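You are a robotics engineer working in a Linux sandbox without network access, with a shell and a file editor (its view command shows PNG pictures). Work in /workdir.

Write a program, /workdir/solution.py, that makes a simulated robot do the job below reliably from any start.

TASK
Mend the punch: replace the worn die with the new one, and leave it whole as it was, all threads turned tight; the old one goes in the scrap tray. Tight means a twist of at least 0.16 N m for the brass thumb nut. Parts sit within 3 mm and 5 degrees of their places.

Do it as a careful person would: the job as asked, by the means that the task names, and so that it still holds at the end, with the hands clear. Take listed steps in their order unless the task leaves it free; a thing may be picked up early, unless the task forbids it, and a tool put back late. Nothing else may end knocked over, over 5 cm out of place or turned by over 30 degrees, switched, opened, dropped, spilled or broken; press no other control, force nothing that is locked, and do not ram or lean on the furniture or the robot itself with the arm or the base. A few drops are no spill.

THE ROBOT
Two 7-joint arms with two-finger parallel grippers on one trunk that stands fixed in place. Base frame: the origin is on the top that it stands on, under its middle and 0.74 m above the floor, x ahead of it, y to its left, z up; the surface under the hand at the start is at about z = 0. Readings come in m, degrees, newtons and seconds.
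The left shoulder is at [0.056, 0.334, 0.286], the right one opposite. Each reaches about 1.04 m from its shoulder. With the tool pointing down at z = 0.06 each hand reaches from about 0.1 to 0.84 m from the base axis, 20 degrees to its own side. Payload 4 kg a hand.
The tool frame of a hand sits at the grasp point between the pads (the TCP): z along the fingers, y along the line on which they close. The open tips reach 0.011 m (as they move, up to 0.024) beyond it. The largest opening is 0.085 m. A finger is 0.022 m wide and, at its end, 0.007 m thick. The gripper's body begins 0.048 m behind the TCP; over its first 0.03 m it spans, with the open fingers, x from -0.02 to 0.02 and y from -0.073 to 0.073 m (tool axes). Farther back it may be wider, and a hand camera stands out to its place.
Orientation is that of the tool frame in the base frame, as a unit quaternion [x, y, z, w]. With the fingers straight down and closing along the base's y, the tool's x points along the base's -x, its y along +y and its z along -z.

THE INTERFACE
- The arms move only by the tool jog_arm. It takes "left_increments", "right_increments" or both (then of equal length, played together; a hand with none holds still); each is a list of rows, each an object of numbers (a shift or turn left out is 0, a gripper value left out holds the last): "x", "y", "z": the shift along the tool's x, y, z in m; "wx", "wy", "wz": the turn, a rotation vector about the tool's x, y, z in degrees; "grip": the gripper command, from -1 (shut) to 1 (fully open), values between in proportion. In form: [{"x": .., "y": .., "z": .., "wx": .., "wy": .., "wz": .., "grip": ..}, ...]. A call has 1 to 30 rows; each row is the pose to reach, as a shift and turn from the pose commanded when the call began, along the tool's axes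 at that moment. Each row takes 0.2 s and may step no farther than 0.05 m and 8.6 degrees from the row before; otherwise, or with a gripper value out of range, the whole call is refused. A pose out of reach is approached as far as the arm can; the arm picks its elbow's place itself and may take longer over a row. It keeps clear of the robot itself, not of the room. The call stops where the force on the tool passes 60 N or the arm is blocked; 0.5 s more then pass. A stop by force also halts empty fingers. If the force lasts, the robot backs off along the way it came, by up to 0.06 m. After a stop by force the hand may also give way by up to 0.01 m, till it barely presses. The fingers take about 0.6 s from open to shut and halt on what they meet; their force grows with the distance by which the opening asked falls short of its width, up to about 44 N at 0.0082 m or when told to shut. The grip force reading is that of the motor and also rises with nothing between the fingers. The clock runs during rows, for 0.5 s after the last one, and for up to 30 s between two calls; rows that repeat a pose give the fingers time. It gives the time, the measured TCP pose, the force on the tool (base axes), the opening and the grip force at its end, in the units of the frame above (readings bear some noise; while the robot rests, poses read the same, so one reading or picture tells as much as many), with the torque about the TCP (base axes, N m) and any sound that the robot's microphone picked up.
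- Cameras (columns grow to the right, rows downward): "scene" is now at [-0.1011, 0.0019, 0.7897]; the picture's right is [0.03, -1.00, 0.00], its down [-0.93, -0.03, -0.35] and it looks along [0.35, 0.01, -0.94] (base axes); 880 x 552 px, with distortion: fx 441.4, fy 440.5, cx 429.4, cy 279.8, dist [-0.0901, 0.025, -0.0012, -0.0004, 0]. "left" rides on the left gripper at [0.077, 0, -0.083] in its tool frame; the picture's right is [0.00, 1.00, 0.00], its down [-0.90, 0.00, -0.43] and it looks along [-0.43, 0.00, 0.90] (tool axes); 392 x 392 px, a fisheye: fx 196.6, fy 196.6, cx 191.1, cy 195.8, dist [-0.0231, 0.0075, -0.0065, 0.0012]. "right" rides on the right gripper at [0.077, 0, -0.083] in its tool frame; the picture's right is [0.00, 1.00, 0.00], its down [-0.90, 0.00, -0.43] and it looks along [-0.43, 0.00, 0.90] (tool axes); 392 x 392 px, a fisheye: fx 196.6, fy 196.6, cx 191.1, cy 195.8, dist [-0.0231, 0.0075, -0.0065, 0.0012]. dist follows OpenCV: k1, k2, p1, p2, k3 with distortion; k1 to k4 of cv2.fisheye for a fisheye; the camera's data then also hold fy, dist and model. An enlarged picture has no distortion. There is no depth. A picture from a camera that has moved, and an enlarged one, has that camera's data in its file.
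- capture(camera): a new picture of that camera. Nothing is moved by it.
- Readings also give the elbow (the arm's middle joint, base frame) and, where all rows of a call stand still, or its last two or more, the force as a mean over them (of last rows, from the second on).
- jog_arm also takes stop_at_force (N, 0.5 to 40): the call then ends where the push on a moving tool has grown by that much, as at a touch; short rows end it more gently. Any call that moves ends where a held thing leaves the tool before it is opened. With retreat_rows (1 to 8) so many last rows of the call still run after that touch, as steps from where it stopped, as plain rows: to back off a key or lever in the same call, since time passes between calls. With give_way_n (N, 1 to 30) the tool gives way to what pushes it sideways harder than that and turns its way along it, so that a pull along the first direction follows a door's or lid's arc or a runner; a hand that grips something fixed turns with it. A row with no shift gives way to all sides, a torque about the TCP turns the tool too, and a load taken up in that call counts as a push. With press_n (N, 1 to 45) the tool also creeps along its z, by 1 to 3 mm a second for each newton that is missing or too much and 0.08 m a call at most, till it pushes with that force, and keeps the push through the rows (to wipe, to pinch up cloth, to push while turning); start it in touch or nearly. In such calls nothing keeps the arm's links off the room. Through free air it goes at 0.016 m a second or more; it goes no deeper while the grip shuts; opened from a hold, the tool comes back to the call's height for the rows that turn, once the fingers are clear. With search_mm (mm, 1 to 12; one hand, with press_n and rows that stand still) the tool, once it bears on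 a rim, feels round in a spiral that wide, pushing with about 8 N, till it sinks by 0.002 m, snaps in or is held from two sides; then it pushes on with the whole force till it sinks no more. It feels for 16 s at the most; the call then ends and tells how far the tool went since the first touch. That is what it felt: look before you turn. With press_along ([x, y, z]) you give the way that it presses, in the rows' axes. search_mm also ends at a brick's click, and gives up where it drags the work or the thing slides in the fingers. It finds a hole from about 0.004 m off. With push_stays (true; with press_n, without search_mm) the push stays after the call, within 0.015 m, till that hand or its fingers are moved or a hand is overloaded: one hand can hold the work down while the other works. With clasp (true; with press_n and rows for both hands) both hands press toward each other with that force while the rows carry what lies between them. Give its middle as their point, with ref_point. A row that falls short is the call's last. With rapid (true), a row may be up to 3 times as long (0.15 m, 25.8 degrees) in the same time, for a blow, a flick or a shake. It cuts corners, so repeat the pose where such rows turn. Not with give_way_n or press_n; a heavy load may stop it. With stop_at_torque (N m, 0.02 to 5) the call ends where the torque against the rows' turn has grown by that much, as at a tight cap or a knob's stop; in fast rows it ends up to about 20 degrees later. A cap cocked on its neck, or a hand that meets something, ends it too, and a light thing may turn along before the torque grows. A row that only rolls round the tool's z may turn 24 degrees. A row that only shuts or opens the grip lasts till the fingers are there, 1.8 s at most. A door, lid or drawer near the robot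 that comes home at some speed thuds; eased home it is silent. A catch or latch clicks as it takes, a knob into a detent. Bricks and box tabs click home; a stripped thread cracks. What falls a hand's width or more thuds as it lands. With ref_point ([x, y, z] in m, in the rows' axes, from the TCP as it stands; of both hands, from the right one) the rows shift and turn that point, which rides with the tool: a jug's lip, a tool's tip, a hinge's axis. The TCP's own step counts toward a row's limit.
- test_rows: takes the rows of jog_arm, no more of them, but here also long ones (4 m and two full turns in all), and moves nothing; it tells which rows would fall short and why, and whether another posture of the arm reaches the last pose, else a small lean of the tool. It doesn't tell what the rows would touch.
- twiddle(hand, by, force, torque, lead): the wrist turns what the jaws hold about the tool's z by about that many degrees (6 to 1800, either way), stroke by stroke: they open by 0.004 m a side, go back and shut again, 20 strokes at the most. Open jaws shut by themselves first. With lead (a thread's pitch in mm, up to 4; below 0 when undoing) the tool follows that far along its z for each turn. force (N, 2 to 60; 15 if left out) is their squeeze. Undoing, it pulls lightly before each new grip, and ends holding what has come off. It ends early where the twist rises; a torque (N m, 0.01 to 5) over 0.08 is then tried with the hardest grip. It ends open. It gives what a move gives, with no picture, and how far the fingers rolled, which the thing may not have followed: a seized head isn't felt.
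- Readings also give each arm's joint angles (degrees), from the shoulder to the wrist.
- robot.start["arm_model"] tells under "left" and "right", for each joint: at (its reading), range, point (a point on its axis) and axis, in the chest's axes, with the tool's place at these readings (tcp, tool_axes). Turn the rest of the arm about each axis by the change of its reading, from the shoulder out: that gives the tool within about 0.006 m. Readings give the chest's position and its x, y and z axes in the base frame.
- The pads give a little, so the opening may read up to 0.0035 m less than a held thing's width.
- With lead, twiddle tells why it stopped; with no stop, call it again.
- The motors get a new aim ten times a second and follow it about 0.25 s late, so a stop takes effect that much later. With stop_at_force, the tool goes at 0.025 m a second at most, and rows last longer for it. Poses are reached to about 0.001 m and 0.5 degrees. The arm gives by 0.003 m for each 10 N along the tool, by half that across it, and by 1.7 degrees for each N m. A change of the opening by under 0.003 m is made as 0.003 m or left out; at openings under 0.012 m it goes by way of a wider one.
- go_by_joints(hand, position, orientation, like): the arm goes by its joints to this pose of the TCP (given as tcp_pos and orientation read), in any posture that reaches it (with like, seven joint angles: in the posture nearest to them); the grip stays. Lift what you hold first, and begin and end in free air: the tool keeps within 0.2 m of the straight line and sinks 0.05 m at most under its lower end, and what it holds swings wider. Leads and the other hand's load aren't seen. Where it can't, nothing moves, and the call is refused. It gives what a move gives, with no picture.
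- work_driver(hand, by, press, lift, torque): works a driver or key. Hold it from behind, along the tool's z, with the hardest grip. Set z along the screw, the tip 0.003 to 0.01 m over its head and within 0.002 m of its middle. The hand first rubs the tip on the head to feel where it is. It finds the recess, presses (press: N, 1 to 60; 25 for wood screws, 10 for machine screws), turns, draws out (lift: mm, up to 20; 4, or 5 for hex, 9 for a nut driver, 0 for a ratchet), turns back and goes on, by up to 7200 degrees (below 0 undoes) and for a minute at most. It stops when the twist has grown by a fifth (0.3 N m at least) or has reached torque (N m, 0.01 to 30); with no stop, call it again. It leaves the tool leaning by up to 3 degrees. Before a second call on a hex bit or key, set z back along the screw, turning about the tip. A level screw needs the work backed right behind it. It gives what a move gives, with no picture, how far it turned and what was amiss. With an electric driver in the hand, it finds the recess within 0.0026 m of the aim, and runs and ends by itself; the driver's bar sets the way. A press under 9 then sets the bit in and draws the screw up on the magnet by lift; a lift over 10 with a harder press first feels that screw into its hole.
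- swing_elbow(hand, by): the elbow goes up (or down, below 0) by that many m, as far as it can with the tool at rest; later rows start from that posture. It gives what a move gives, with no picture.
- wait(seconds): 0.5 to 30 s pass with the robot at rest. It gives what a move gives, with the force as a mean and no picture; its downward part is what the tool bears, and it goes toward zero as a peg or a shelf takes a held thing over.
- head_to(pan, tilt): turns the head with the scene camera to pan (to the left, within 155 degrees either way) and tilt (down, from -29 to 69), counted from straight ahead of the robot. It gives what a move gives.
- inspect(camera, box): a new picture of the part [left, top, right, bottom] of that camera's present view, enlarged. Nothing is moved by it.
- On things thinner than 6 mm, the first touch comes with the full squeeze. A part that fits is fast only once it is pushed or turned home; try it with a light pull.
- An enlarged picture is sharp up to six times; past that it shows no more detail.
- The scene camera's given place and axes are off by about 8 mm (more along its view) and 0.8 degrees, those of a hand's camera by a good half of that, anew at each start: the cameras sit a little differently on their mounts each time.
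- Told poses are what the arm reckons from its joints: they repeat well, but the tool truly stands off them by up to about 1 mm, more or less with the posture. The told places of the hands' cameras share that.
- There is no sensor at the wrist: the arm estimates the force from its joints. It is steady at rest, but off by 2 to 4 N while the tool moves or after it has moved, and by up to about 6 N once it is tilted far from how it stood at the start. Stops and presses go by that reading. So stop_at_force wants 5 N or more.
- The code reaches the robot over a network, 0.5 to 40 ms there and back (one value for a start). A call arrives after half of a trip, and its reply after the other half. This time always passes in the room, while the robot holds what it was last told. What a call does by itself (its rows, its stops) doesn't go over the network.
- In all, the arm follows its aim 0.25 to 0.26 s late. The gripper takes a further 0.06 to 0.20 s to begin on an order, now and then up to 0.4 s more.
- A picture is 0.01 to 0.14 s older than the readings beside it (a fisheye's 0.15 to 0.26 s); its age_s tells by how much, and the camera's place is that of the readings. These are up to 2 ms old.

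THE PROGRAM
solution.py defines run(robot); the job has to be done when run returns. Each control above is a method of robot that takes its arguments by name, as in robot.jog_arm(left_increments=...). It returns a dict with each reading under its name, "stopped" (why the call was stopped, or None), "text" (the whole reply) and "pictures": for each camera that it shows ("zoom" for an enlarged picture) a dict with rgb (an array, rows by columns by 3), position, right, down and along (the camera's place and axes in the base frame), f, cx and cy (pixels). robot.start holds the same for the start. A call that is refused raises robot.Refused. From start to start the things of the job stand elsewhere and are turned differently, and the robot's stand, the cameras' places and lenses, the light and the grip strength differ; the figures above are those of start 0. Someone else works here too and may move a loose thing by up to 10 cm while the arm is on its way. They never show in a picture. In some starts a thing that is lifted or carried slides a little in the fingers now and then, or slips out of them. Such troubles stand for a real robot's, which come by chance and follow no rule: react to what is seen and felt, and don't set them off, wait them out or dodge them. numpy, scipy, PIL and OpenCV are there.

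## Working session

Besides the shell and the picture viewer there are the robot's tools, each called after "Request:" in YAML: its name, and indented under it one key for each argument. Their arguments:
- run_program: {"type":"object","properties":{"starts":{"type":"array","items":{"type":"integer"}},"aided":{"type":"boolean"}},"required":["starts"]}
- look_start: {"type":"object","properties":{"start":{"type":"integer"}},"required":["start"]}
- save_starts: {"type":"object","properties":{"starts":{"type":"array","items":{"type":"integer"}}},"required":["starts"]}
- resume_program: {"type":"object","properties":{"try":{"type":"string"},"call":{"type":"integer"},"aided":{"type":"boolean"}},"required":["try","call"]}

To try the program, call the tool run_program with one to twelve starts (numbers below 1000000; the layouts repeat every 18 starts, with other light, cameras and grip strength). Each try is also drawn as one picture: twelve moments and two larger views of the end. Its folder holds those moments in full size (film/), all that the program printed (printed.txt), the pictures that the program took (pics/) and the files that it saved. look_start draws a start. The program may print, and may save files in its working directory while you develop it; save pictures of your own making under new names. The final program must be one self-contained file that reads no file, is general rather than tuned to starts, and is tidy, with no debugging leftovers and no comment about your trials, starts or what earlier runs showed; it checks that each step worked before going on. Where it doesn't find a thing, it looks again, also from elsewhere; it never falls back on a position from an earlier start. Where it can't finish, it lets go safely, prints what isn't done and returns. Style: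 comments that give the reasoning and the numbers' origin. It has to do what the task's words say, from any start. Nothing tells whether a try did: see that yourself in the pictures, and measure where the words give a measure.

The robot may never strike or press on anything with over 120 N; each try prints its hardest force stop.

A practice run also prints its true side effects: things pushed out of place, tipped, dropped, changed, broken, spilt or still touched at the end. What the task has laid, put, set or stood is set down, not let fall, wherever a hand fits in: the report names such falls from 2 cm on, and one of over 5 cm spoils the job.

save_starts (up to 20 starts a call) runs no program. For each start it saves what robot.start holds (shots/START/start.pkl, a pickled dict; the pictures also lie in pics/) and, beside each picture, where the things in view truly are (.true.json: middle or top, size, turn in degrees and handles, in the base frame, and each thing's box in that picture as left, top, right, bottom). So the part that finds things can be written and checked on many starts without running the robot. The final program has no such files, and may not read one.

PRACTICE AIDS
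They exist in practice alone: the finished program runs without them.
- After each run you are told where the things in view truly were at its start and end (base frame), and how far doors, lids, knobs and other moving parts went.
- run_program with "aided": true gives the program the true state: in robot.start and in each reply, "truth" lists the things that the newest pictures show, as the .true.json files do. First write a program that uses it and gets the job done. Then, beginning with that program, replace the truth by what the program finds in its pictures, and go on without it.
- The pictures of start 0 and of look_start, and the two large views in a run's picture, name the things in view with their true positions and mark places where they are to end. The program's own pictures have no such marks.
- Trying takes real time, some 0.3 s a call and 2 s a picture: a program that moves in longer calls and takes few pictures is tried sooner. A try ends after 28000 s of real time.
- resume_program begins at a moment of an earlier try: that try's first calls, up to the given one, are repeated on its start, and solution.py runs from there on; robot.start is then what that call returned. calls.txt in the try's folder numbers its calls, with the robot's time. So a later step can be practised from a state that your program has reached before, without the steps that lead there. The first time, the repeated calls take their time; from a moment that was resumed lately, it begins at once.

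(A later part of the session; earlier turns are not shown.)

```bash
cd /workdir && cat src/g_job.py
```

```text
# ------------------------------------------------------------------------- the job

TOUCH = 8           # N; the force reading is off by up to 4 N on the move
PITCH = 0.00125     # M8 studs
THREAD = 2160       # a nut sits about six turns deep
TIGHT = 0.35        # N m; twice the 0.16 asked, since the arm only estimates the twist


class Job:
    def __init__(self, robot):
        self.rig = Rig(robot)
        self.room = Room(self.rig)
        self.pilot = Pilot(self.rig, self.room)
        self.scout = Scout(self.pilot)
        self.planner = None
        self.undone = {}    # for each nut that is on its thread, how far it has been turned off
        self.steps = None   # what is still to do, as pairs of a part and where it goes

    def work(self):
        for attempt in range(3):
            try:
                main, stack, new_die = self.scout.survey()
                break
            except Trouble as trouble:
                print(f"{trouble}; looking again")
        else:
            raise Stuck("the things of the job were not found")
        room = self.room
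        self.planner = Planner(self.pilot, main)
        self.undone = {part: 0 for part in stack if part.kind is NUT}
        self.steps = [(part, room.rest if part.kind is HOLDER else None) for part in stack[:0:-1]]
        self.steps += [(stack[0], room.tray)] + [(part, room.base) for part in [new_die] + stack[1:]]
        while self.steps:
            self.move(*self.steps[0])
            self.steps.pop(0)

    def leave(self):
        """Put down whatever is still held, and take the hands away."""
        for arm in self.rig.arms:
            try:
                if arm.hold:
                    self.put_aside(arm)
                self.pilot.park(arm)
            except (Trouble, self.rig.robot.Refused):
                print(f"The {arm.side} hand could not be drawn back.")

    def put_aside(self, arm):
        part = arm.hold.part
        try:
            self.move(part, self.room.rest if part.kind is HOLDER else None)
        except Stuck:
            if arm.hold:        # then right here, on whatever is under it
                self.lower(arm, raised(arm.pose, -part.foot[2]))
                self.let_go(arm)

    # --- carrying

    def move(self, part, goal):
        """Carry a part into the punch, onto the rest, into the tray or (no goal) onto the bench."""
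        arm, lost = self.planner.main, False
        for _ in range(12):
            try:
                if lost:
                    self.find_again(arm, part)
                    lost = False
                leg = self.planner.choose_leg(part, goal)
                arm = leg.grip.arm
                if not arm.hold:
                    self.take(part, leg)
                righted = arm.hold.unsure
                if leg.onto is self.room.base:
                    self.fit(part, leg)
                else:
                    self.set_down(part, leg)
                if righted:
                    self.scout.search(part, arm)
                else:
                    self.scout.locate(arm, part)
                if leg.onto is goal and self.has_arrived(part, leg):
                    return
            except Trouble as trouble:
                print(f"{trouble}; trying again")
                lost = lost or isinstance(trouble, Lost)
        raise Stuck(f"the {part.name} could not be moved")

    def has_arrived(self, part, leg):
        """Whether the part, as it was last seen, stands where it was put."""
        if leg.onto is self.room.base and apart(part.foot, leg.place) > 0.0022:
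            # The camera looks from 25 degrees aside, so this also shows a part that is 5 mm too high.
            raise Lost(f"the {part.name} is not in its seat")
        return not part.tipped and (leg.onto is None or apart(part.foot, leg.place) < 0.015)

    def find_again(self, arm, part):
        arm.set_grip(part.kind.width + CLEARANCE)
        arm.line(raised(arm.pose, 0.03))
        self.rig.call("wait", seconds=2)        # till it has stopped rolling
        self.scout.search(part, arm)

    def take(self, part, leg):
        arm, handle, pick = leg.grip.arm, leg.grip.handle, leg.pick.copy()
        planned = replace(part)
        if arm.mount is None:
            self.scout.overview(arm, part.foot)
            self.scout.calibrate(arm, [part])
        arm.set_grip(handle.width + CLEARANCE)
        self.pilot.travel(arm, raised(pick, LOOK_HEIGHT))
        self.scout.locate(arm, part)
        pick[:3] += part.middle - planned.middle
        pick[3] += part.yaw - planned.yaw
        if self.room.gaps(pick, jaws_round(handle), self.room.others(part)).min() < -0.003:
            raise Trouble(f"the {part.name} needs another grip")
        if not (arm.line(raised(pick, 0.028)) and arm.line(pick, 0.005, stop_at_force=TOUCH + 2)):
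            arm.line(raised(arm.pose, LOOK_HEIGHT))
            raise Lost(f"the fingers met something at the {part.name}")
        hold = Hold(part, arm.told_pose, leg.grip)
        arm.set_grip(0)
        if abs(arm.opening - handle.width) > 0.005:
            raise Lost(f"the fingers did not close on the {part.name}")
        hold.centre()
        arm.hold = hold
        sweep = self.planner.sweep_at(part, planned.foot)
        if sweep is not None:
            self.unscrew(arm, part, sweep)
        if 0 < planned.tipped < 15:     # cocked on a post, it only comes off straight
            arm.line(np.r_[raised(arm.pose, 0.005)[:4], leg.grip.lean], 0.002, free=False, stop_at_force=25)
        lifted = arm.line(self.room.clear_of(arm.pose, hold), 0.008)
        arm.check_hold()
        if not lifted:
            raise Trouble(f"the {part.name} does not come away")

    def lower(self, arm, goal):
        """Let the held part down till it bears; returns how far over the goal the hand stopped."""
        # The arm gives by 0.3 mm for each N, so aim below the goal to feel the touch.
        untouched = arm.line(raised(goal, -0.012), 0.004, free=False, stop_at_force=TOUCH)
        arm.check_hold()
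        return -np.inf if untouched else arm.told_pose[2] - goal[2]

    def let_go(self, arm):
        width, arm.hold = arm.hold.grip.handle.width, None
        arm.set_grip(width + CLEARANCE)
        arm.line(raised(arm.pose, LOOK_HEIGHT))

    def set_down(self, part, leg):
        """Stand the held part on the bench, on the rest or in the tray."""
        arm, tray = leg.grip.arm, self.room.tray
        if leg.onto is tray:        # it is loose, so see that it is still there
            self.pilot.travel(arm, raised(leg.put, 0.09))
            before = replace(tray)
            if not self.scout.spot(arm.look(), tray, 0.15):
                self.scout.search(tray, arm)
            if apart(tray.foot, before.foot) > 0.008 or abs(wrap(tray.yaw - before.yaw, 180)) > 10:
                raise Trouble("the tray is not where it was")
        over = self.room.clear_of(leg.put, arm.hold)
        self.pilot.travel(arm, over)
        # A part that has slid, or is tipped, touches a little early; any other thing is higher.
        early = 0.025 if arm.hold.unsure else 0.014
        proud = self.lower(arm, leg.put)
        if proud > early:       # it may only have been the force reading
            proud = self.lower(arm, leg.put)
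        if abs(proud) > early:
            self.room.block_off(leg.place[:3])
            arm.line(over)
            raise Trouble(f"the {part.name} finds no footing")
        self.let_go(arm)
        part.foot = np.r_[part.foot[:2], leg.place[2]]

    def fit(self, part, leg):
        """Put the held part into the punch, and feel that it is home."""
        arm, seat = leg.grip.arm, self.room.seats[part]
        rise = THREAD / 360 * PITCH if part.kind is NUT else 0.0     # a nut stops at the thread's start
        self.pilot.travel(arm, self.room.clear_of(leg.put, arm.hold))
        for attempt in range(3):
            self.scout.measure_hold(arm)
            goal = leg.put.copy()
            if not part.kind.round:
                goal[3] = seat.yaw - arm.hold.yaw
            goal[:3] += seat.foot - arm.hold.foot(goal)
            over = self.room.clear_of(goal, arm.hold)
            arm.line(raised(over, -HEADROOM / 2))
            proud = self.lower(arm, raised(goal, rise))
            if proud > 0.003 and attempt > 0:       # on a rim once more: feel for the hole
                arm.jog([{"z": 0.0}] * 2, press_n=10, search_mm=4)
                arm.forget_aim()
                arm.check_hold()
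                proud = arm.told_pose[2] - goal[2] - rise
            if -0.01 < proud <= 0.003:
                break
            arm.line(np.r_[arm.pose[:2], over[2:]], 0.008)
        else:
            arm.hold.unsure = True
            raise Trouble(f"the {part.name} does not go home")
        if part.kind is NUT:
            self.screw_on(arm, part, self.planner.sweep_at(part, seat.foot))
        else:
            self.let_go(arm)
        part.take_place_of(seat)

    # --- threads

    def roll_rows(self, arm, sweep, yaw, z):
        """Rows that roll the hand to a yaw within the sweep, and bring it to that height."""
        turn = wrap(arm.pose[3] - sweep.mean()) - (yaw - sweep.mean())
        shares = np.linspace(0, 1, int(abs(turn) / (ROLL_STEP + 0.5)) + 2)[1:]
        return [{"wz": float(turn * t), "z": float((arm.pose[2] - z) * t)} for t in shares]

    def regrip(self, arm, nut, sweep, yaw):
        """Open, roll back and grip the nut again, at the height to which it has come."""
        foot = self.room.seats[nut].foot + min(self.undone[nut], THREAD) / 360 * PITCH * UP
        rows = self.roll_rows(arm, sweep, yaw, grip_pose(NUT, foot, yaw, 0)[2])
        arm.jog([{"grip": grip_value(NUT.width + 0.009)}] + rows + [rows[-1] | {"grip": -1}])
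        arm.check_hold()

    def stroke(self, arm, nut, sweep, yaw, push=0.0, **options):
        """Turn the gripped nut to a yaw, following its thread. Returns whether it got there."""
        before = wrap(arm.told_pose[3] - sweep.mean())
        rise = (yaw - sweep.mean() - before) / 360 * PITCH
        done = arm.jog(self.roll_rows(arm, sweep, yaw, arm.pose[2] + rise - push), **options)
        self.undone[nut] += wrap(arm.told_pose[3] - sweep.mean()) - before
        arm.check_hold()
        return done

    def unscrew(self, arm, nut, sweep):
        """Turn the gripped nut till a light pull brings it away."""
        self.undone.setdefault(nut, THREAD)
        for count in range(2 * THREAD // np.ptp(sweep)):
            if self.undone[nut] > THREAD - 45:
                # Where the thread still holds, the hand stays put and the arm pulls with 15 N.
                before = arm.told_pose[2]
                arm.jog([{"z": -0.003}] + [{"z": -0.006}] * 2)
                arm.check_hold()
                if arm.told_pose[2] - before > 0.004:
                    del self.undone[nut]
                    return
                arm.jog([{"z": 0.003}, {"z": 0.006}])
            if count:
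                self.regrip(arm, nut, sweep, sweep[0])
            self.stroke(arm, nut, sweep, sweep[-1])
        self.let_go(arm)
        raise Stuck(f"the {nut.name} does not come off")

    def screw_on(self, arm, nut, sweep):
        """Run the nut, which rests on its stud, down and turn it tight."""
        self.undone[nut], stops = THREAD, 0
        # The first stroke presses by 1.5 mm (5 N), so that the thread takes.
        running = self.stroke(arm, nut, sweep, sweep[0], 0.0015, stop_at_torque=0.4)
        while self.undone[nut] > (-360 if running else 360):
            stops = 0 if running else stops + 1
            if stops == 2:
                self.unscrew(arm, nut, sweep)
                raise Trouble(f"the {nut.name} binds on its thread")
            self.regrip(arm, nut, sweep, sweep[-1])
            running = self.stroke(arm, nut, sweep, sweep[0], stop_at_torque=0.4)
        # A fast stop lets the nut spring back, so the last turn is a slow one.
        self.undone[nut] = 0
        self.regrip(arm, nut, sweep, sweep.mean())
        for torque in (TIGHT, TIGHT, 0.75 * TIGHT):     # weak fingers may slip before the full twist
            tight = "rose to the torque" in (self.rig.call("twiddle", hand=arm.side, by=90, lead=1000 * PITCH, torque=torque)["stopped"] or "")
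            arm.forget_aim()
            if tight:
                break
        self.let_go(arm)
        if not tight:
            raise Lost(f"the {nut.name} does not get tight")


def run(robot):
    job = Job(robot)
    try:
        job.work()
    except (Stuck, robot.Refused) as problem:
        print(f"Stopped: {problem}.")
        print("Not done:", "anything" if job.steps is None else "; ".join(
            f"{part.name} to the {goal.name if goal else 'bench'}" for part, goal in job.steps))
    job.leave()
```

```bash
cd /workdir && cat src/e_scout.py
```

```text
# ------------------------------------------------------------------------- finding things

class Scout:
    """Takes the cameras to where they see a thing, and keeps the room's record of it."""

    def __init__(self, pilot):
        self.pilot, self.rig, self.room = pilot, pilot.rig, pilot.room

    def read_scene(self, first_view):
        """Find the punch, the leaflet and the bare bench, turning the head if need be."""
        for pan in (None, 0, -40, 40):
            view = first_view if pan is None else self.rig.scene_view(pan)
            # Of its two ways round, take the one with u to the robot's right and v away from it.
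            score, punch = find_by_colour(view, Thing("punch", WHOLE_PUNCH, np.array([0.3, 0, 0]), -90), 0.6)
            if score > 0.3:
                score, leaflet = find_leaflet(view, punch)
                if score > 0.4:
                    self.room.note(leaflet)
                    self.room.chart(view, self.room.note(punch))
                    return view, punch
        raise Trouble("the punch and its leaflet were not found")

    def survey(self):
        """Find everything. Returns the arm for the job, the stack's parts and the new die."""
        rig, room = self.rig, self.room
        _, punch = self.read_scene(rig.view(rig.robot.start["pictures"]["scene"]).balance())
        for arm in rig.arms:
            self.pilot.park(arm)
        scene, punch = self.read_scene(rig.scene_view(heading(punch.foot + (0.25, 0, 0))))
        room.rest, room.tray, die = (Thing(name, kind, punch.foot, punch.yaw) for name, kind in
                                     (("rest", REST), ("scrap tray", TRAY), ("new die", NEW_DIE)))
        # An arm works best about 0.5 m from its shoulder; the punch is often too near the other.
        work = list(punch.at(POSTS)) + ([room.rest.foot] if self.spot(scene, room.rest, 0.35) else [])
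        main = min(rig.arms, key=lambda arm: np.abs(apart(np.array(work), arm.shoulder) - 0.52).max())

        self.overview(main, punch.foot, 0.28)
        nuts = [Thing("nut", NUT, punch.at(u, 0, NUT.seat)) for u in POSTS]
        self.calibrate(main, nuts)
        room.base = room.note(Thing("punch", BASE, (nuts[0].foot + nuts[1].foot) * (0.5, 0.5, 0),
                                    heading(nuts[1].foot - nuts[0].foot)))
        stack = [room.note(Thing(name, kind, room.base.at(u, 0, kind.seat), room.base.yaw)) for name, kind, u in STACK]
        room.seats = {part: replace(part) for part in stack}
        room.seats[die] = room.seats[stack[0]]

        # The punch's true place takes most of the error out of the head's picture.
        scene.eye = scene.eye + room.base.foot - punch.foot
        room.note(find_leaflet(scene, room.base)[1])
        unseen = []
        for thing in (room.rest, room.tray, die):
            thing.foot = room.base.foot
            if self.spot(scene, thing, 0.35 if thing is room.rest else 0.5):
                room.note(thing)
            else:
                unseen.append(thing)
        # A second look, from near by: the rest is often half hidden from the head,
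        # and nothing is taken apart before the new die is known to be there.
        for thing in dict.fromkeys([die, room.rest] + unseen):
            room.chart(scene, room.base)
            self.search(thing, main)
            room.note(thing)
        room.chart(scene, room.base)
        return main, stack, die

    def calibrate(self, arm, marks):
        """Measure how the hand's camera sits, and where the marks (round parts) truly stand:
        only with both right do they stay put as the hand turns and rises over them."""
        middle = np.mean([mark.top for mark in marks], 0)
        layout = [mark.top - middle for mark in marks]
        sightings = []

        def tops(unknown):
            return middle + (*unknown[6:8], 0) + Rotation.from_rotvec((0, 0, unknown[8])).apply(layout)

        def misfit(unknown):
            misses = []
            for view, index, ray in sightings:
                view.correct(unknown[:6])
                misses.append((view.cast(view.eye + view.axes @ ray, middle[2]) - tops(unknown)[index])[:2])
            # A sighting is good to 0.3 mm; a camera sits about 3 mm and 0.006 rad off on each axis.
            return np.r_[np.ravel(misses) / 0.0003, unknown / np.repeat((0.003, 0.006, 0.1), 3)]

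        unknown = np.zeros(9)
        for over, back, roll in ((0.17, 0.06, -40), (0.055, 0.03, -120), (0.055, 0.03, 0), (0.055, 0.03, 120), (0.17, 0.03, 120)):
            self.pilot.go_and_see(arm, tops(unknown).mean(0), middle[2] + over, back, roll)
            reach = 0.012 if sightings else 0.045
            view = arm.look(np.vstack([surround(mark, reach + 0.008) for mark in marks]))
            view.correct(unknown[:6])
            for index, mark in enumerate(marks):
                for score, seen in find_by_edges(view, mark, reach)[:1]:
                    if score > GOOD_FIT:
                        sightings.append((view, index, view.axes.T @ (seen.top - view.eye)))
            if not sightings:
                raise Lost(f"the {marks[0].name} is not where it seemed to be")
            unknown = least_squares(misfit, unknown, loss="soft_l1", f_scale=2, x_scale=0.003).x
            for mark, top in zip(marks, tops(unknown)):
                mark.foot = mark.foot + top - mark.top
        if len(sightings) < 4 * len(marks) or np.percentile(np.abs(misfit(unknown)[:-9]), 80) > 4:
            raise Lost(f"the {arm.side} camera's pictures of the {marks[0].name} do not agree")
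        arm.mount = unknown[:6]

    def overview(self, arm, point, height=0.22):
        """A wide picture from straight over a point, where the fingers hide little of it."""
        self.pilot.go_and_see(arm, point, height, 0.08)
        view = arm.look()
        if arm.grey is None:
            arm.grey = view.balance(self.room.grid.points()[::4, ::4][self.room.room_around[::4, ::4] > 0.02]).grey
        return view

    def spot(self, view, thing, reach):
        """Look in one view for a thing that stands on the bench, and note where it is."""
        if thing.kind.bores:
            found = [seen for score, seen in find_by_edges(view, thing, reach)
                     if score > GOOD_FIT and not self.is_another(view, thing, seen)]
        else:
            found = [seen for score, seen in [find_by_colour(view, thing, reach)] if score > 0.25]
        if found:
            thing.take_place_of(found[0])
        return bool(found)

    def is_another(self, view, part, seen):
        """Whether what looks like the part is only its twin, or its picture on the leaflet."""
        for other in self.room.others(part):
            if other.kind is LEAFLET or other.kind.height >= TALL:
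                if other.beside(other.kind.body, seen.middle) < 0:
                    return True
            elif other.kind.bores and other.kind.round == part.kind.round:
                if apart(view.cast(seen.middle, other.middle[2]), other.middle) < 0.008 and other.kind.body.colour == part.kind.body.colour:
                    return True
        return self.room.grid.read(self.room.to_edge, seen.middle) < -0.03

    def search(self, thing, first_arm):
        """Look for a thing from over its last place, and then all over the bench."""
        room, last = self.room, thing.middle * (1, 1, 0)
        points = Grid(last, 0.7, 0.17).points().reshape(-1, 3)
        points = points[(room.grid.read(room.to_edge, points) > -0.02) & (apart(points, room.base.foot) < 0.65)]
        stations = [(apart(point, last) + 0.3 * (arm is not first_arm), arm, point) for arm in self.rig.arms for point in points]
        for _, arm, point in cheapest_first(stations):
            if first_arm.hold and arm is not first_arm:
                continue
            try:
                view = self.overview(arm, point)
            except Lost:
                raise
            except Trouble:
                continue
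            if thing.kind.bores:
                seen = self.pick_out(arm, view, thing, point)
            else:
                seen = replace(thing, foot=point)
                seen = seen if self.spot(view, seen, 0.25) else None
            if seen:
                return thing.take_place_of(seen)
        raise Stuck(f"the {thing.name} was not found")

    def pick_out(self, arm, view, part, point):
        """Find a part near a point in a wide view, however it lies; None if it is not there."""
        # A part looks different from each side, so the view is searched in tiles.
        reach = 2 * part.kind.extent
        tiles = Grid(point, max(0.15 - reach, 0), 2 * reach).points().reshape(-1, 3)
        tops = self.room.height_near(tiles, reach, part)
        middles = np.array([tile + z * UP for tile, top in zip(tiles, tops) for z in np.arange(0.012, top + 0.022, 0.02)])
        tried = []
        for score, guess in find_fallen(view, part, middles, reach):
            fresh = all(apart(view.cast(guess.middle, 0), place) > part.kind.extent / 2 for place in tried)
            if score > GOOD_FIT - 0.1 and fresh and len(tried) < 3 and not self.is_another(view, part, guess):
                tried.append(view.cast(guess.middle, 0))
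                seen = self.examine(arm, part, guess)
                if seen:
                    return seen
        return None

    def examine(self, arm, part, guess):
        """Look closely at what may be the part, from three sides, and work out how it lies."""
        views, fits, sights = [], [], []
        for roll in (None, -70, 70):
            try:
                if roll is not None:
                    self.pilot.go_and_see(arm, guess.middle, max(guess.middle[2] + 0.09, 0.16), 0.0, roll)
            except Trouble:
                continue
            view = arm.look(surround(guess, 0.035))
            middles = np.array([view.cast(guess.middle, z) for z in guess.middle[2] + np.array([-0.014, 0, 0.014]) if z > 0])
            found = [(score, seen) for score, seen in find_fallen(view, part, middles, 0.025)
                     if not self.is_another(view, part, seen)][:4]
            if found and found[0][0] > GOOD_FIT - 0.1:
                views.append(view)
                fits += [seen for _, seen in found]
                sights.append((view.eye, found[0][1].middle))
            elif not views:
                return None
        # One of the views may have been misled, so each two of them give a place to fit from.
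        fits = [refine(views, seen.posed(crossing(pair)), ANYHOW) for seen in fits for pair in combinations(sights, 2)]
        if not fits or best_first(fits)[0][0] < GOOD_FIT - 0.1:
            return None
        seen = best_first(fits)[0][1]
        if seen.tipped > 90 and part.kind.reversible:
            seen = seen.flipped()
        if seen.tipped < (8 if part.kind.round else 3):     # as near upright as can be told
            seen = seen.posed(seen.middle, seen.yaw, 0, 0)
            seen.foot[2] *= seen.foot[2] > 0.003
        return seen

    def locate(self, arm, part, reach=0.025):
        """Measure a part's place closely, from where the hand is."""
        view = arm.look(surround(part, reach))
        found = [seen for score, seen in find_by_edges(view, part, reach) if score > GOOD_FIT]
        if not found:
            raise Lost(f"the {part.name} is not where it was")
        part.take_place_of(found[0])

    def measure_hold(self, arm):
        """Parts slide in the fingers, so see how this one sits now."""
        view = arm.look(surround(arm.hold.part, 0.016))
        arm.check_hold()
        score, seen = find_in_hand(view, arm.hold.part)
        if score > GOOD_FIT - 0.2:      # the fingers hide some of it, and shade the rest
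            arm.hold.measure(seen, arm.told_pose)
```

```bash
cd /workdir && cat src/b_vision.py
```

```text
# ------------------------------------------------------------------------- seeing

GOOD_FIT = 0.55     # least score of a fit by edges; clutter stays under it


class Grid:
    """A level square of points; rows run along the base's x, columns along its y."""

    def __init__(self, middle, half, step):
        self.count = int(np.ceil(half / step))
        self.middle, self.step = np.array(middle, float), step
        self.shape = (2 * self.count + 1,) * 2

    def point(self, row, column):
        cells = np.stack([row - self.count, column - self.count, np.zeros_like(row)], -1)
        return self.middle + self.step * cells

    def points(self):
        return self.point(*np.indices(self.shape))

    def cell(self, points):
        return (points[..., :2] - self.middle[:2]) / self.step + self.count

    def read(self, image, points):
        cell = np.clip(np.rint(self.cell(points)).astype(int), 0, 2 * self.count)
        return image[cell[..., 0], cell[..., 1]]


class View:
    """A picture with its camera. Colours are given as shares of the bench's own grey,
    which takes out the camera's brightness and colour cast."""

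    def __init__(self, picture, spheres):
        self.picture, self.spheres = picture, spheres
        self.rgb = cv2.GaussianBlur(np.asarray(picture["rgb"], np.float32), (0, 0), 0.6)
        self.grey = np.ones(3, np.float32)
        self.correct(np.zeros(6))

    def correct(self, mount):
        """Allow for the camera's true seat: a shift and a turn (rad) in its own axes."""
        told = np.column_stack([self.picture[axis] for axis in ("right", "down", "along")])
        self.eye = np.asarray(self.picture["position"]) + told @ mount[:3]
        self.axes = told @ Rotation.from_rotvec(mount[3:]).as_matrix()

    def pixels(self, points):
        lens = self.picture
        x, y, z = np.moveaxis((points - self.eye) @ self.axes, -1, 0)
        across = np.hypot(x, y) + 1e-9
        # No lens here sees 70 degrees (1.22 rad) off its axis; the lens models fold back beyond.
        angle = np.minimum(np.arctan2(across, z), 1.22)
        if lens.get("model") == "fisheye":
            scale = angle * np.polyval([*lens["dist"][::-1], 1], angle ** 2) / across
        else:
            scale = np.tan(angle) / across
        x, y = x * scale, y * scale
        if lens.get("model") == "radial":
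            k1, k2, p1, p2, k3 = lens["dist"]
            r2 = x * x + y * y
            gain = np.polyval([k3, k2, k1, 1], r2)
            x, y = (x * gain + 2 * p1 * x * y + p2 * (r2 + 2 * x * x),
                    y * gain + p1 * (r2 + 2 * y * y) + 2 * p2 * x * y)
        return np.stack([lens["cx"] + lens["f"] * x, lens["cy"] + lens.get("fy", lens["f"]) * y], -1)

    def colours(self, points):
        """The colours at a table (rows by columns) of points."""
        where = self.pixels(points).astype(np.float32)
        return cv2.remap(self.rgb, where, None, cv2.INTER_LINEAR, borderMode=cv2.BORDER_REPLICATE) / self.grey

    def shows(self, points):
        """Which points lie in the picture and are not hidden by the robot."""
        where = self.pixels(points)
        shown = ((where > 1) & (where < np.array(self.rgb.shape[1::-1]) - 2)).all(-1)
        rays = unit(points - self.eye)
        if self.picture.get("model") == "fisheye":
            shown &= rays @ self.axes[:, 2] > np.cos(np.radians(58))    # its round field
        for *middle, radius in self.spheres:
            line = middle - self.eye
            if line @ line > radius ** 2:
                shown &= rays @ line < np.sqrt(line @ line - radius ** 2)
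        return shown

    def cast(self, points, z):
        """Where the lines of sight through the points meet the level z."""
        rays = points - self.eye
        return self.eye + rays * (z - self.eye[2]) / rays[..., 2:]

    def pixel_size(self, point):
        return 0.001 / np.linalg.norm(self.pixels(point + 0.001 * self.axes[:, 0]) - self.pixels(point))

    def balance(self, points=None):
        """Take the grey from points of bare bench; most of what lies just ahead of the robot is."""
        if points is None:
            points = Grid((0.2, 0, 0), 0.45, 0.01).points()[25:65].reshape(-1, 3)
        self.grey = np.median((self.colours(points[None])[0] * self.grey)[self.shows(points)], 0)
        return self


def has_colour(colours, name):
    """Sort colours (as shares of the bench's grey) into the few that the things have."""
    red, green, blue = np.moveaxis(colours, -1, 0)
    light = colours.mean(-1)
    if name == "red":
        return np.maximum(green, blue) < 0.55 * red
    if name == "amber":     # yellow paint and rust
        return (blue < 0.8 * red) & (blue < green) & (green > 0.55 * red) & (green < 1.05 * red)
    if name == "wood":      # paler than paint
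        return has_colour(colours, "amber") & (blue > 0.5 * red)
    if name == "brass":     # its glare can be plain white
        return has_colour(colours, "amber") | (light > 1.05)
    if name == "blue":
        return (red < 0.82 * blue) & (light < 0.85)
    if name == "dark":
        return light < 0.55
    return (light > 0.6) & (colours.min(-1) > 0.72 * colours.max(-1))      # bare steel


def draw(view, grid, thing):
    """How the thing looks to the view, cast on the grid: each cell's solid, counted from 1."""
    image = np.zeros(grid.shape, np.uint8)
    for number, solid in sorted(enumerate(thing.kind.solids, 1), key=lambda item: item[1].high):
        outlines = np.vstack([thing.outline(solid, z) for z in (solid.low, solid.high)])
        cells = grid.cell(view.cast(outlines, grid.middle[2]))[:, ::-1]
        cv2.fillConvexPoly(image, cv2.convexHull(np.rint(cells * 16).astype(np.int32)), number, shift=4)
    return image


def match_colours(view, thing, slack, yaws):
    """Slide the thing's drawing over the picture, by up to slack and at each yaw.
    Returns the best score (1: all of it in view, in the right colours) and that place."""
    kind = thing.kind
    level, half = thing.at(z=kind.height / 2), kind.extent + kind.height / 2 + 0.01
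    small, large = Grid(level, half, 0.002), Grid(level, half + slack, 0.002)
    colours, shown = view.colours(large.points()), view.shows(large.points())
    names = np.array([None] + [solid.colour for solid in kind.solids])
    agree = {name: (shown * (2.0 * has_colour(colours, name) - 1)).astype(np.float32) for name in set(names[1:])}
    best = (-np.inf, None)
    for yaw in yaws:
        drawing = draw(view, small, replace(thing, yaw=yaw))
        scores = []
        for name, agreement in agree.items():
            stencil = (names == name)[drawing].astype(np.float32)
            area = stencil.sum()
            if name and area > 50:      # slivers tell nothing
                scores.append(cv2.matchTemplate(agreement, stencil / area, cv2.TM_CCORR))
        score = np.mean(scores, 0)
        row, column = np.unravel_index(score.argmax(), score.shape)
        if score[row, column] > best[0]:
            shift = large.point(row + small.count, column + small.count) - level
            best = (score[row, column], replace(thing, foot=thing.foot + shift, yaw=yaw))
    return best


def find_by_colour(view, thing, reach):
    """Search for a large thing within reach of its place, from patches of its main colour."""
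    grid = Grid(thing.top, reach + thing.kind.extent, 0.004)
    mask = has_colour(view.colours(grid.points()), thing.kind.body.colour) & view.shows(grid.points())
    share = cv2.GaussianBlur(mask.astype(np.float32), (0, 0), 0.015 / grid.step)
    peaks = np.argwhere((share == ndimage.maximum_filter(share, 21)) & (share > 0.3))
    best = (-np.inf, None)
    for cell in sorted(peaks, key=lambda cell: -share[tuple(cell)])[:10]:
        seed = replace(thing, foot=np.r_[grid.point(*cell)[:2], thing.foot[2]])
        best = max(best, match_colours(view, seed, 0.08, thing.yaw + np.arange(-90, 90, 10)), key=lambda b: b[0])
    if best[1] is None:
        return best
    return match_colours(view, best[1], 0.01, best[1].yaw + np.arange(-7, 8))


@lru_cache
def wireframe(kind):
    """Points along all edges of a kind: for each its place, the edge's direction and the
    normals of the two faces that meet there; then which are the body's, and which lie
    on a pin's smooth side."""
    rows, of_body, smooth = [], [], []
    bores = [pin(diameter, 0, kind.body.high, u=u) for u, diameter in kind.bores]
    for solid in (*kind.solids, *bores):
        outline = corners(solid, 48 if solid is kind.body else 24)
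        sides = np.roll(outline, -1, 0) - outline
        outward = np.cross(unit(sides), UP)
        for i, (corner, side) in enumerate(zip(outline, sides)):
            for t, (z, face) in product((0,) if solid.radius else np.linspace(0.12, 0.88, 16),
                                        ((solid.low, -UP), (solid.high, UP))):
                rows.append((corner + t * side + z * UP, unit(side), face, face if solid in bores else outward[i]))
                smooth.append(False)
            if solid.radius and solid not in bores:
                for z in np.arange(solid.low + 0.002, solid.high - 0.001, 0.002):
                    rows.append((corner + z * UP, UP, outward[i - 1], outward[i]))
                    smooth.append(True)
        of_body += [solid is kind.body] * (len(rows) - len(of_body))
    return (*np.array(rows).swapaxes(0, 1), np.array(of_body), np.array(smooth))


def edges(thing, eye):
    """The points on a thing's edges that an eye sees, their directions, and weights that sum
    to 1. An edge shows where a face at it does, a smooth side only where it turns away."""
    points, directions, first, second, of_body, smooth = wireframe(thing.kind)
    body, sight = thing.kind.body, unit((eye - thing.foot) @ thing.axes - points)
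    first, second = (first * sight).sum(1), (second * sight).sum(1)
    seen = np.where(smooth, first * second < 0, np.maximum(first, second) > 0.15)
    for z in (body.low, body.high):     # the body hides what lies behind it
        way = (z - points[:, 2]) / (sight[:, 2] + 1e-9)
        crossing = points + way[:, None] * sight
        seen &= of_body | (way <= 0) | (Thing("", thing.kind, 0 * UP).beside(body, crossing) > 0)
    weights = np.linalg.norm(np.cross(directions, sight), axis=1)[seen]
    return thing.foot + points[seen] @ thing.axes.T, directions[seen] @ thing.axes.T, weights / weights.sum()


def match_edges(view, guesses, reach):
    """Slide the guesses (one part in several attitudes) over the picture, by up to reach.
    Returns the best places with their scores: 1 where the picture has edges all along
    the part's own, about 0 on clutter."""
    middle, half = guesses[0].middle, guesses[0].kind.extent + 0.02
    step = max(view.pixel_size(middle), reach / 300, half / 70, 0.0008)
    large, small = Grid(middle, reach + half, step), Grid(middle, half, step)
    image = cv2.GaussianBlur(np.sqrt(view.colours(large.points())), (0, 0), 0.9)
    along_x, along_y = np.gradient(image, axis=(0, 1))
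    # Squaring the slopes as complex numbers doubles their angle, so light-to-dark and
    # dark-to-light count alike. Slopes under 0.008 a cell are grain and shading.
    slope = ((along_x + 1j * along_y) ** 2).mean(-1)
    slope *= view.shows(large.points()) / (np.abs(slope) + 0.008 ** 2)
    field = np.dstack([slope.real, slope.imag]).astype(np.float32)
    score, choice = -1, 0
    for number, guess in enumerate(guesses):
        points, directions, weights = edges(guess, view.eye)
        flat = view.cast(points, middle[2])
        along = view.cast(points + 0.001 * directions, middle[2]) - flat
        cells = np.clip(np.rint(small.cell(flat)).astype(int), 0, 2 * small.count)
        stencil = np.zeros((*small.shape, 2), np.float32)
        np.add.at(stencil, tuple(cells.T), toward(2 * heading(along) + 180)[:, :2] * weights[:, None])
        scores = cv2.matchTemplate(field, stencil, cv2.TM_CCORR)
        score, choice = np.maximum(score, scores), np.where(scores > score, number, choice)
    peaks = np.argwhere((score == ndimage.maximum_filter(score, 7)) & (score > 0.2))
    return [(score[row, column], guesses[choice[row, column]].posed(large.point(row + small.count, column + small.count)))
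            for row, column in sorted(peaks, key=lambda cell: -score[tuple(cell)])[:8]]


# What a fit may change: shifts along the base's x, y and z, and turns about them.
ON_THE_LEVEL, ONLY_HEIGHT, UPRIGHT, ANYHOW = (1, 1, 0, 0, 0, 1), (0, 0, 1, 0, 0, 0), (1, 1, 1, 0, 0, 1), (1,) * 6


def edge_offsets(view, thing, window):
    """Look to both sides of each edge point, as far as the window, for the picture's edge.
    Returns rows of: point, direction looked in, offset found, weight (0 where none is)."""
    points, directions, weights = edges(thing, view.eye)
    normals, steps = unit(np.cross(directions, points - view.eye)), np.linspace(-1, 1, 25)
    lines = points[:, None] + window * steps[:, None] * normals[:, None]
    span = max(view.pixel_size(thing.middle), 0.0003) * normals[:, None]
    change = np.linalg.norm(np.sqrt(view.colours(lines + span)) - np.sqrt(view.colours(lines - span)), axis=-1)
    peak = (change * (1 - 0.3 * steps ** 2)).argmax(1)
    weights = weights * view.shows(points)
    clear = (change.max(1) > 0.04) & (peak > 0) & (peak < len(steps) - 1)
    return np.c_[points, normals, window * steps[peak], clear * weights / max(weights.sum(), 0.7)]


def refine(views, thing, free):
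    """Fit the thing's edges to those in the views, to a fraction of a pixel.
    Returns the share of its edges that were met, and the fitted thing."""
    pixel, lever = max(view.pixel_size(thing.middle) for view in views), thing.kind.extent
    if thing.kind.round and not thing.tipped:
        free = (*free[:5], 0)
    for window in np.maximum((0.003, 0.003, 0.002, 0.0015, 0.001, 0.001), 1.5 * pixel):
        rows = np.vstack([edge_offsets(view, thing, window) for view in views])
        points, normals, offsets, clear = rows[:, :3], rows[:, 3:6], rows[:, 6], rows[:, 7] / len(views)
        effect = np.c_[normals, np.cross(points - thing.middle, normals) / lever] * free
        weights = clear
        for _ in range(6):      # least squares that lets go of points on other things' edges
            weighted = effect.T * weights
            change = np.linalg.solve(weighted @ effect + 1e-3 * np.eye(6), weighted @ offsets)
            misfit = offsets - effect @ change
            weights = clear / (1 + (3 * misfit / window) ** 2) ** 2
        if free[3]:
            angles = Rotation.from_matrix(Rotation.from_rotvec(change[3:] / lever).as_matrix() @ thing.axes).as_euler("ZYX", degrees=True)
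        else:
            angles = (thing.yaw + np.degrees(change[5] / lever),)
        thing = thing.posed(thing.middle + change[:3], *angles)
    return clear @ (np.abs(misfit) < max(0.0006, 0.6 * pixel)), thing


def has_its_colour(view, thing):
    """Whether the body has its colour, just inside the edge of the end that faces the eye."""
    body = thing.kind.body
    facing = unit(view.eye - thing.middle) @ thing.axes[:, 2]
    z = (body.low + body.high + facing * (body.high - body.low)) / 2
    points = 0.8 * thing.outline(body, z) + 0.2 * thing.at(z=z)
    return has_colour(view.colours(points[None]), body.colour).mean() >= 0.5


def checked(view, matches, free):
    """The best matches that have the part's colour, fitted closely and scored anew."""
    matches = [match for match in best_first(matches)[:80] if has_its_colour(view, match[1])][:16]
    fits = [refine([view], guess, free) for _, guess in matches]
    return best_first(((score + met) / 2, fitted) for (score, _), (met, fitted) in zip(matches, fits))


def find_by_edges(view, part, reach):
    """Search for a part within reach of its place, lying as it does. Returns (score, part), the best first."""
    turns = (0,) if part.kind.round and not part.tipped else range(-8, 9, 2)
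    return checked(view, match_edges(view, [part.posed(part.middle, part.yaw + turn) for turn in turns], reach), ON_THE_LEVEL)


def attitudes(part):
    """Yaws, tilts and rolls in which a fallen part may lie, finely enough for a fit to start from."""
    if part.kind.round:
        steps = {0: 360, 30: 45, 60: 30, 90: 15} | ({} if part.kind.reversible else {120: 30, 150: 45, 180: 360})
        return [(yaw, 0, roll) for roll, step in steps.items() for yaw in range(0, 360, step)]
    slants = [(tilt, 0) for tilt in (0, 14, -14, 28, -28)] + [(0, 30), (0, -30)]
    if part.kind is HOLDER:     # it cannot stand on its punch
        slants += [(0, roll) for roll in (65, -65, 90, -90)]
    return [(part.yaw + turn, *slant) for turn in range(-90, 90, 4) for slant in slants]


def find_fallen(view, part, middles, reach):
    """Search for a part that may lie anyhow, within reach of any of the middles."""
    middles = middles[view.shows(middles)]
    guesses = [part.posed(0 * UP, *angles) for angles in attitudes(part)]
    matches = [match for middle in middles
               for match in match_edges(view, [replace(guess, foot=guess.foot + middle) for guess in guesses], reach)]
    return checked(view, matches, ANYHOW)


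def find_in_hand(view, part):
    """Fit a held part, which may have slid down in the fingers. Returns (score, part).
    One picture of a small part cannot tell down from away, so that one only gets a new height."""
    free = ONLY_HEIGHT if part.kind.round else UPRIGHT
    return best_first(refine([view], part.posed(part.middle - slide * UP), free) for slide in (0, -0.004, 0.004, 0.008, 0.012))[0]


def crossing(sights):
    """The point nearest to several lines of sight, each given by its eye and a point on it."""
    across = [np.eye(3) - np.outer(*[unit(point - eye)] * 2) for eye, point in sights]
    return np.linalg.lstsq(sum(across), sum(a @ eye for a, (eye, _) in zip(across, sights)), rcond=None)[0]


def surround(thing, margin):
    """Points round the body, with a margin: what a close look has to take in."""
    body = thing.kind.body
    outline = thing.outline(body, (body.low + body.high) / 2)
    return (outline[:, None] + margin * toward(np.arange(0, 360, 45))).reshape(-1, 3)


def plain_cells(view, grid):
    """Where the view shows something smooth and grey, as the bare bench is."""
    colours = view.colours(grid.points())
    slopes = np.gradient(cv2.GaussianBlur(np.log(colours + 0.05), (0, 0), 0.8), grid.step, axis=(0, 1))
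    # Shading and grain change the bench's brightness by under 0.7 % a mm; edges by more.
    return (np.hypot(*slopes).mean(-1) < 7) & has_colour(colours, "steel")


def grown(mask, by, grid):
    return ndimage.distance_transform_edt(~mask) * grid.step <= by


def find_leaflet(view, punch):
    """The leaflet stands behind the punch and faces it: a large patch of print with bare
    bench before and beside it. Returns a score of up to 1 and the leaflet."""
    grid = Grid(punch.at(v=0.3), 0.75, 0.003)
    printed = ~grown(~grown(~plain_cells(view, grid), 0.02, grid), 0.02, grid)
    evidence = view.shows(grid.points()) * (2.0 * printed - 1)
    body = LEAFLET.body

    def border(u, v, yaw, inset):
        """Points along the foot and the sides of its face, for many places at once."""
        along = np.linspace(-0.95, 0.95, 24)
        side = np.r_[along * body.half_u, np.sign(along) * (body.half_u - inset)]
        up = np.r_[np.full(24, inset), np.abs(along) * 0.15]
        back = np.where(up > 0, up * LEAFLET_SLANT, up) - body.half_v
        return (punch.at(u, v)[:, None] + side[:, None] * toward(yaw)[:, None]
                + back[:, None] * toward(yaw + 90)[:, None] + np.maximum(up, 0)[:, None] * UP)

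    def around(middle, half, step):
        axes = [m + np.arange(-h, h + s / 2, s) for m, h, s in zip(middle, half, step)]
        return np.array(list(product(*axes))).T

    places = around((0, 0.36, punch.yaw), (0.36, 0.16, 32), (0.02, 0.01, 4))
    scores = sum(sign * grid.read(evidence, view.cast(border(*places, inset), 0)).mean(1)
                 for sign, inset in ((1, 0.01), (1, 0.04), (-1, -0.02), (-1, -0.03))) / 4
    # The patch takes in the shadow at its foot, so the card's own edges settle the place.
    places = around(places[:, scores.argmax()], (0.032, 0.024, 5), (0.004, 0.002, 0.7))
    step = np.sqrt(view.colours(border(*places, 0.003))) - np.sqrt(view.colours(border(*places, -0.003)))
    u, v, yaw = places[:, np.minimum(step.mean(-1), 0.15).mean(1).argmax()]
    return scores.max(), Thing("leaflet", LEAFLET, punch.at(u, v), yaw)
```

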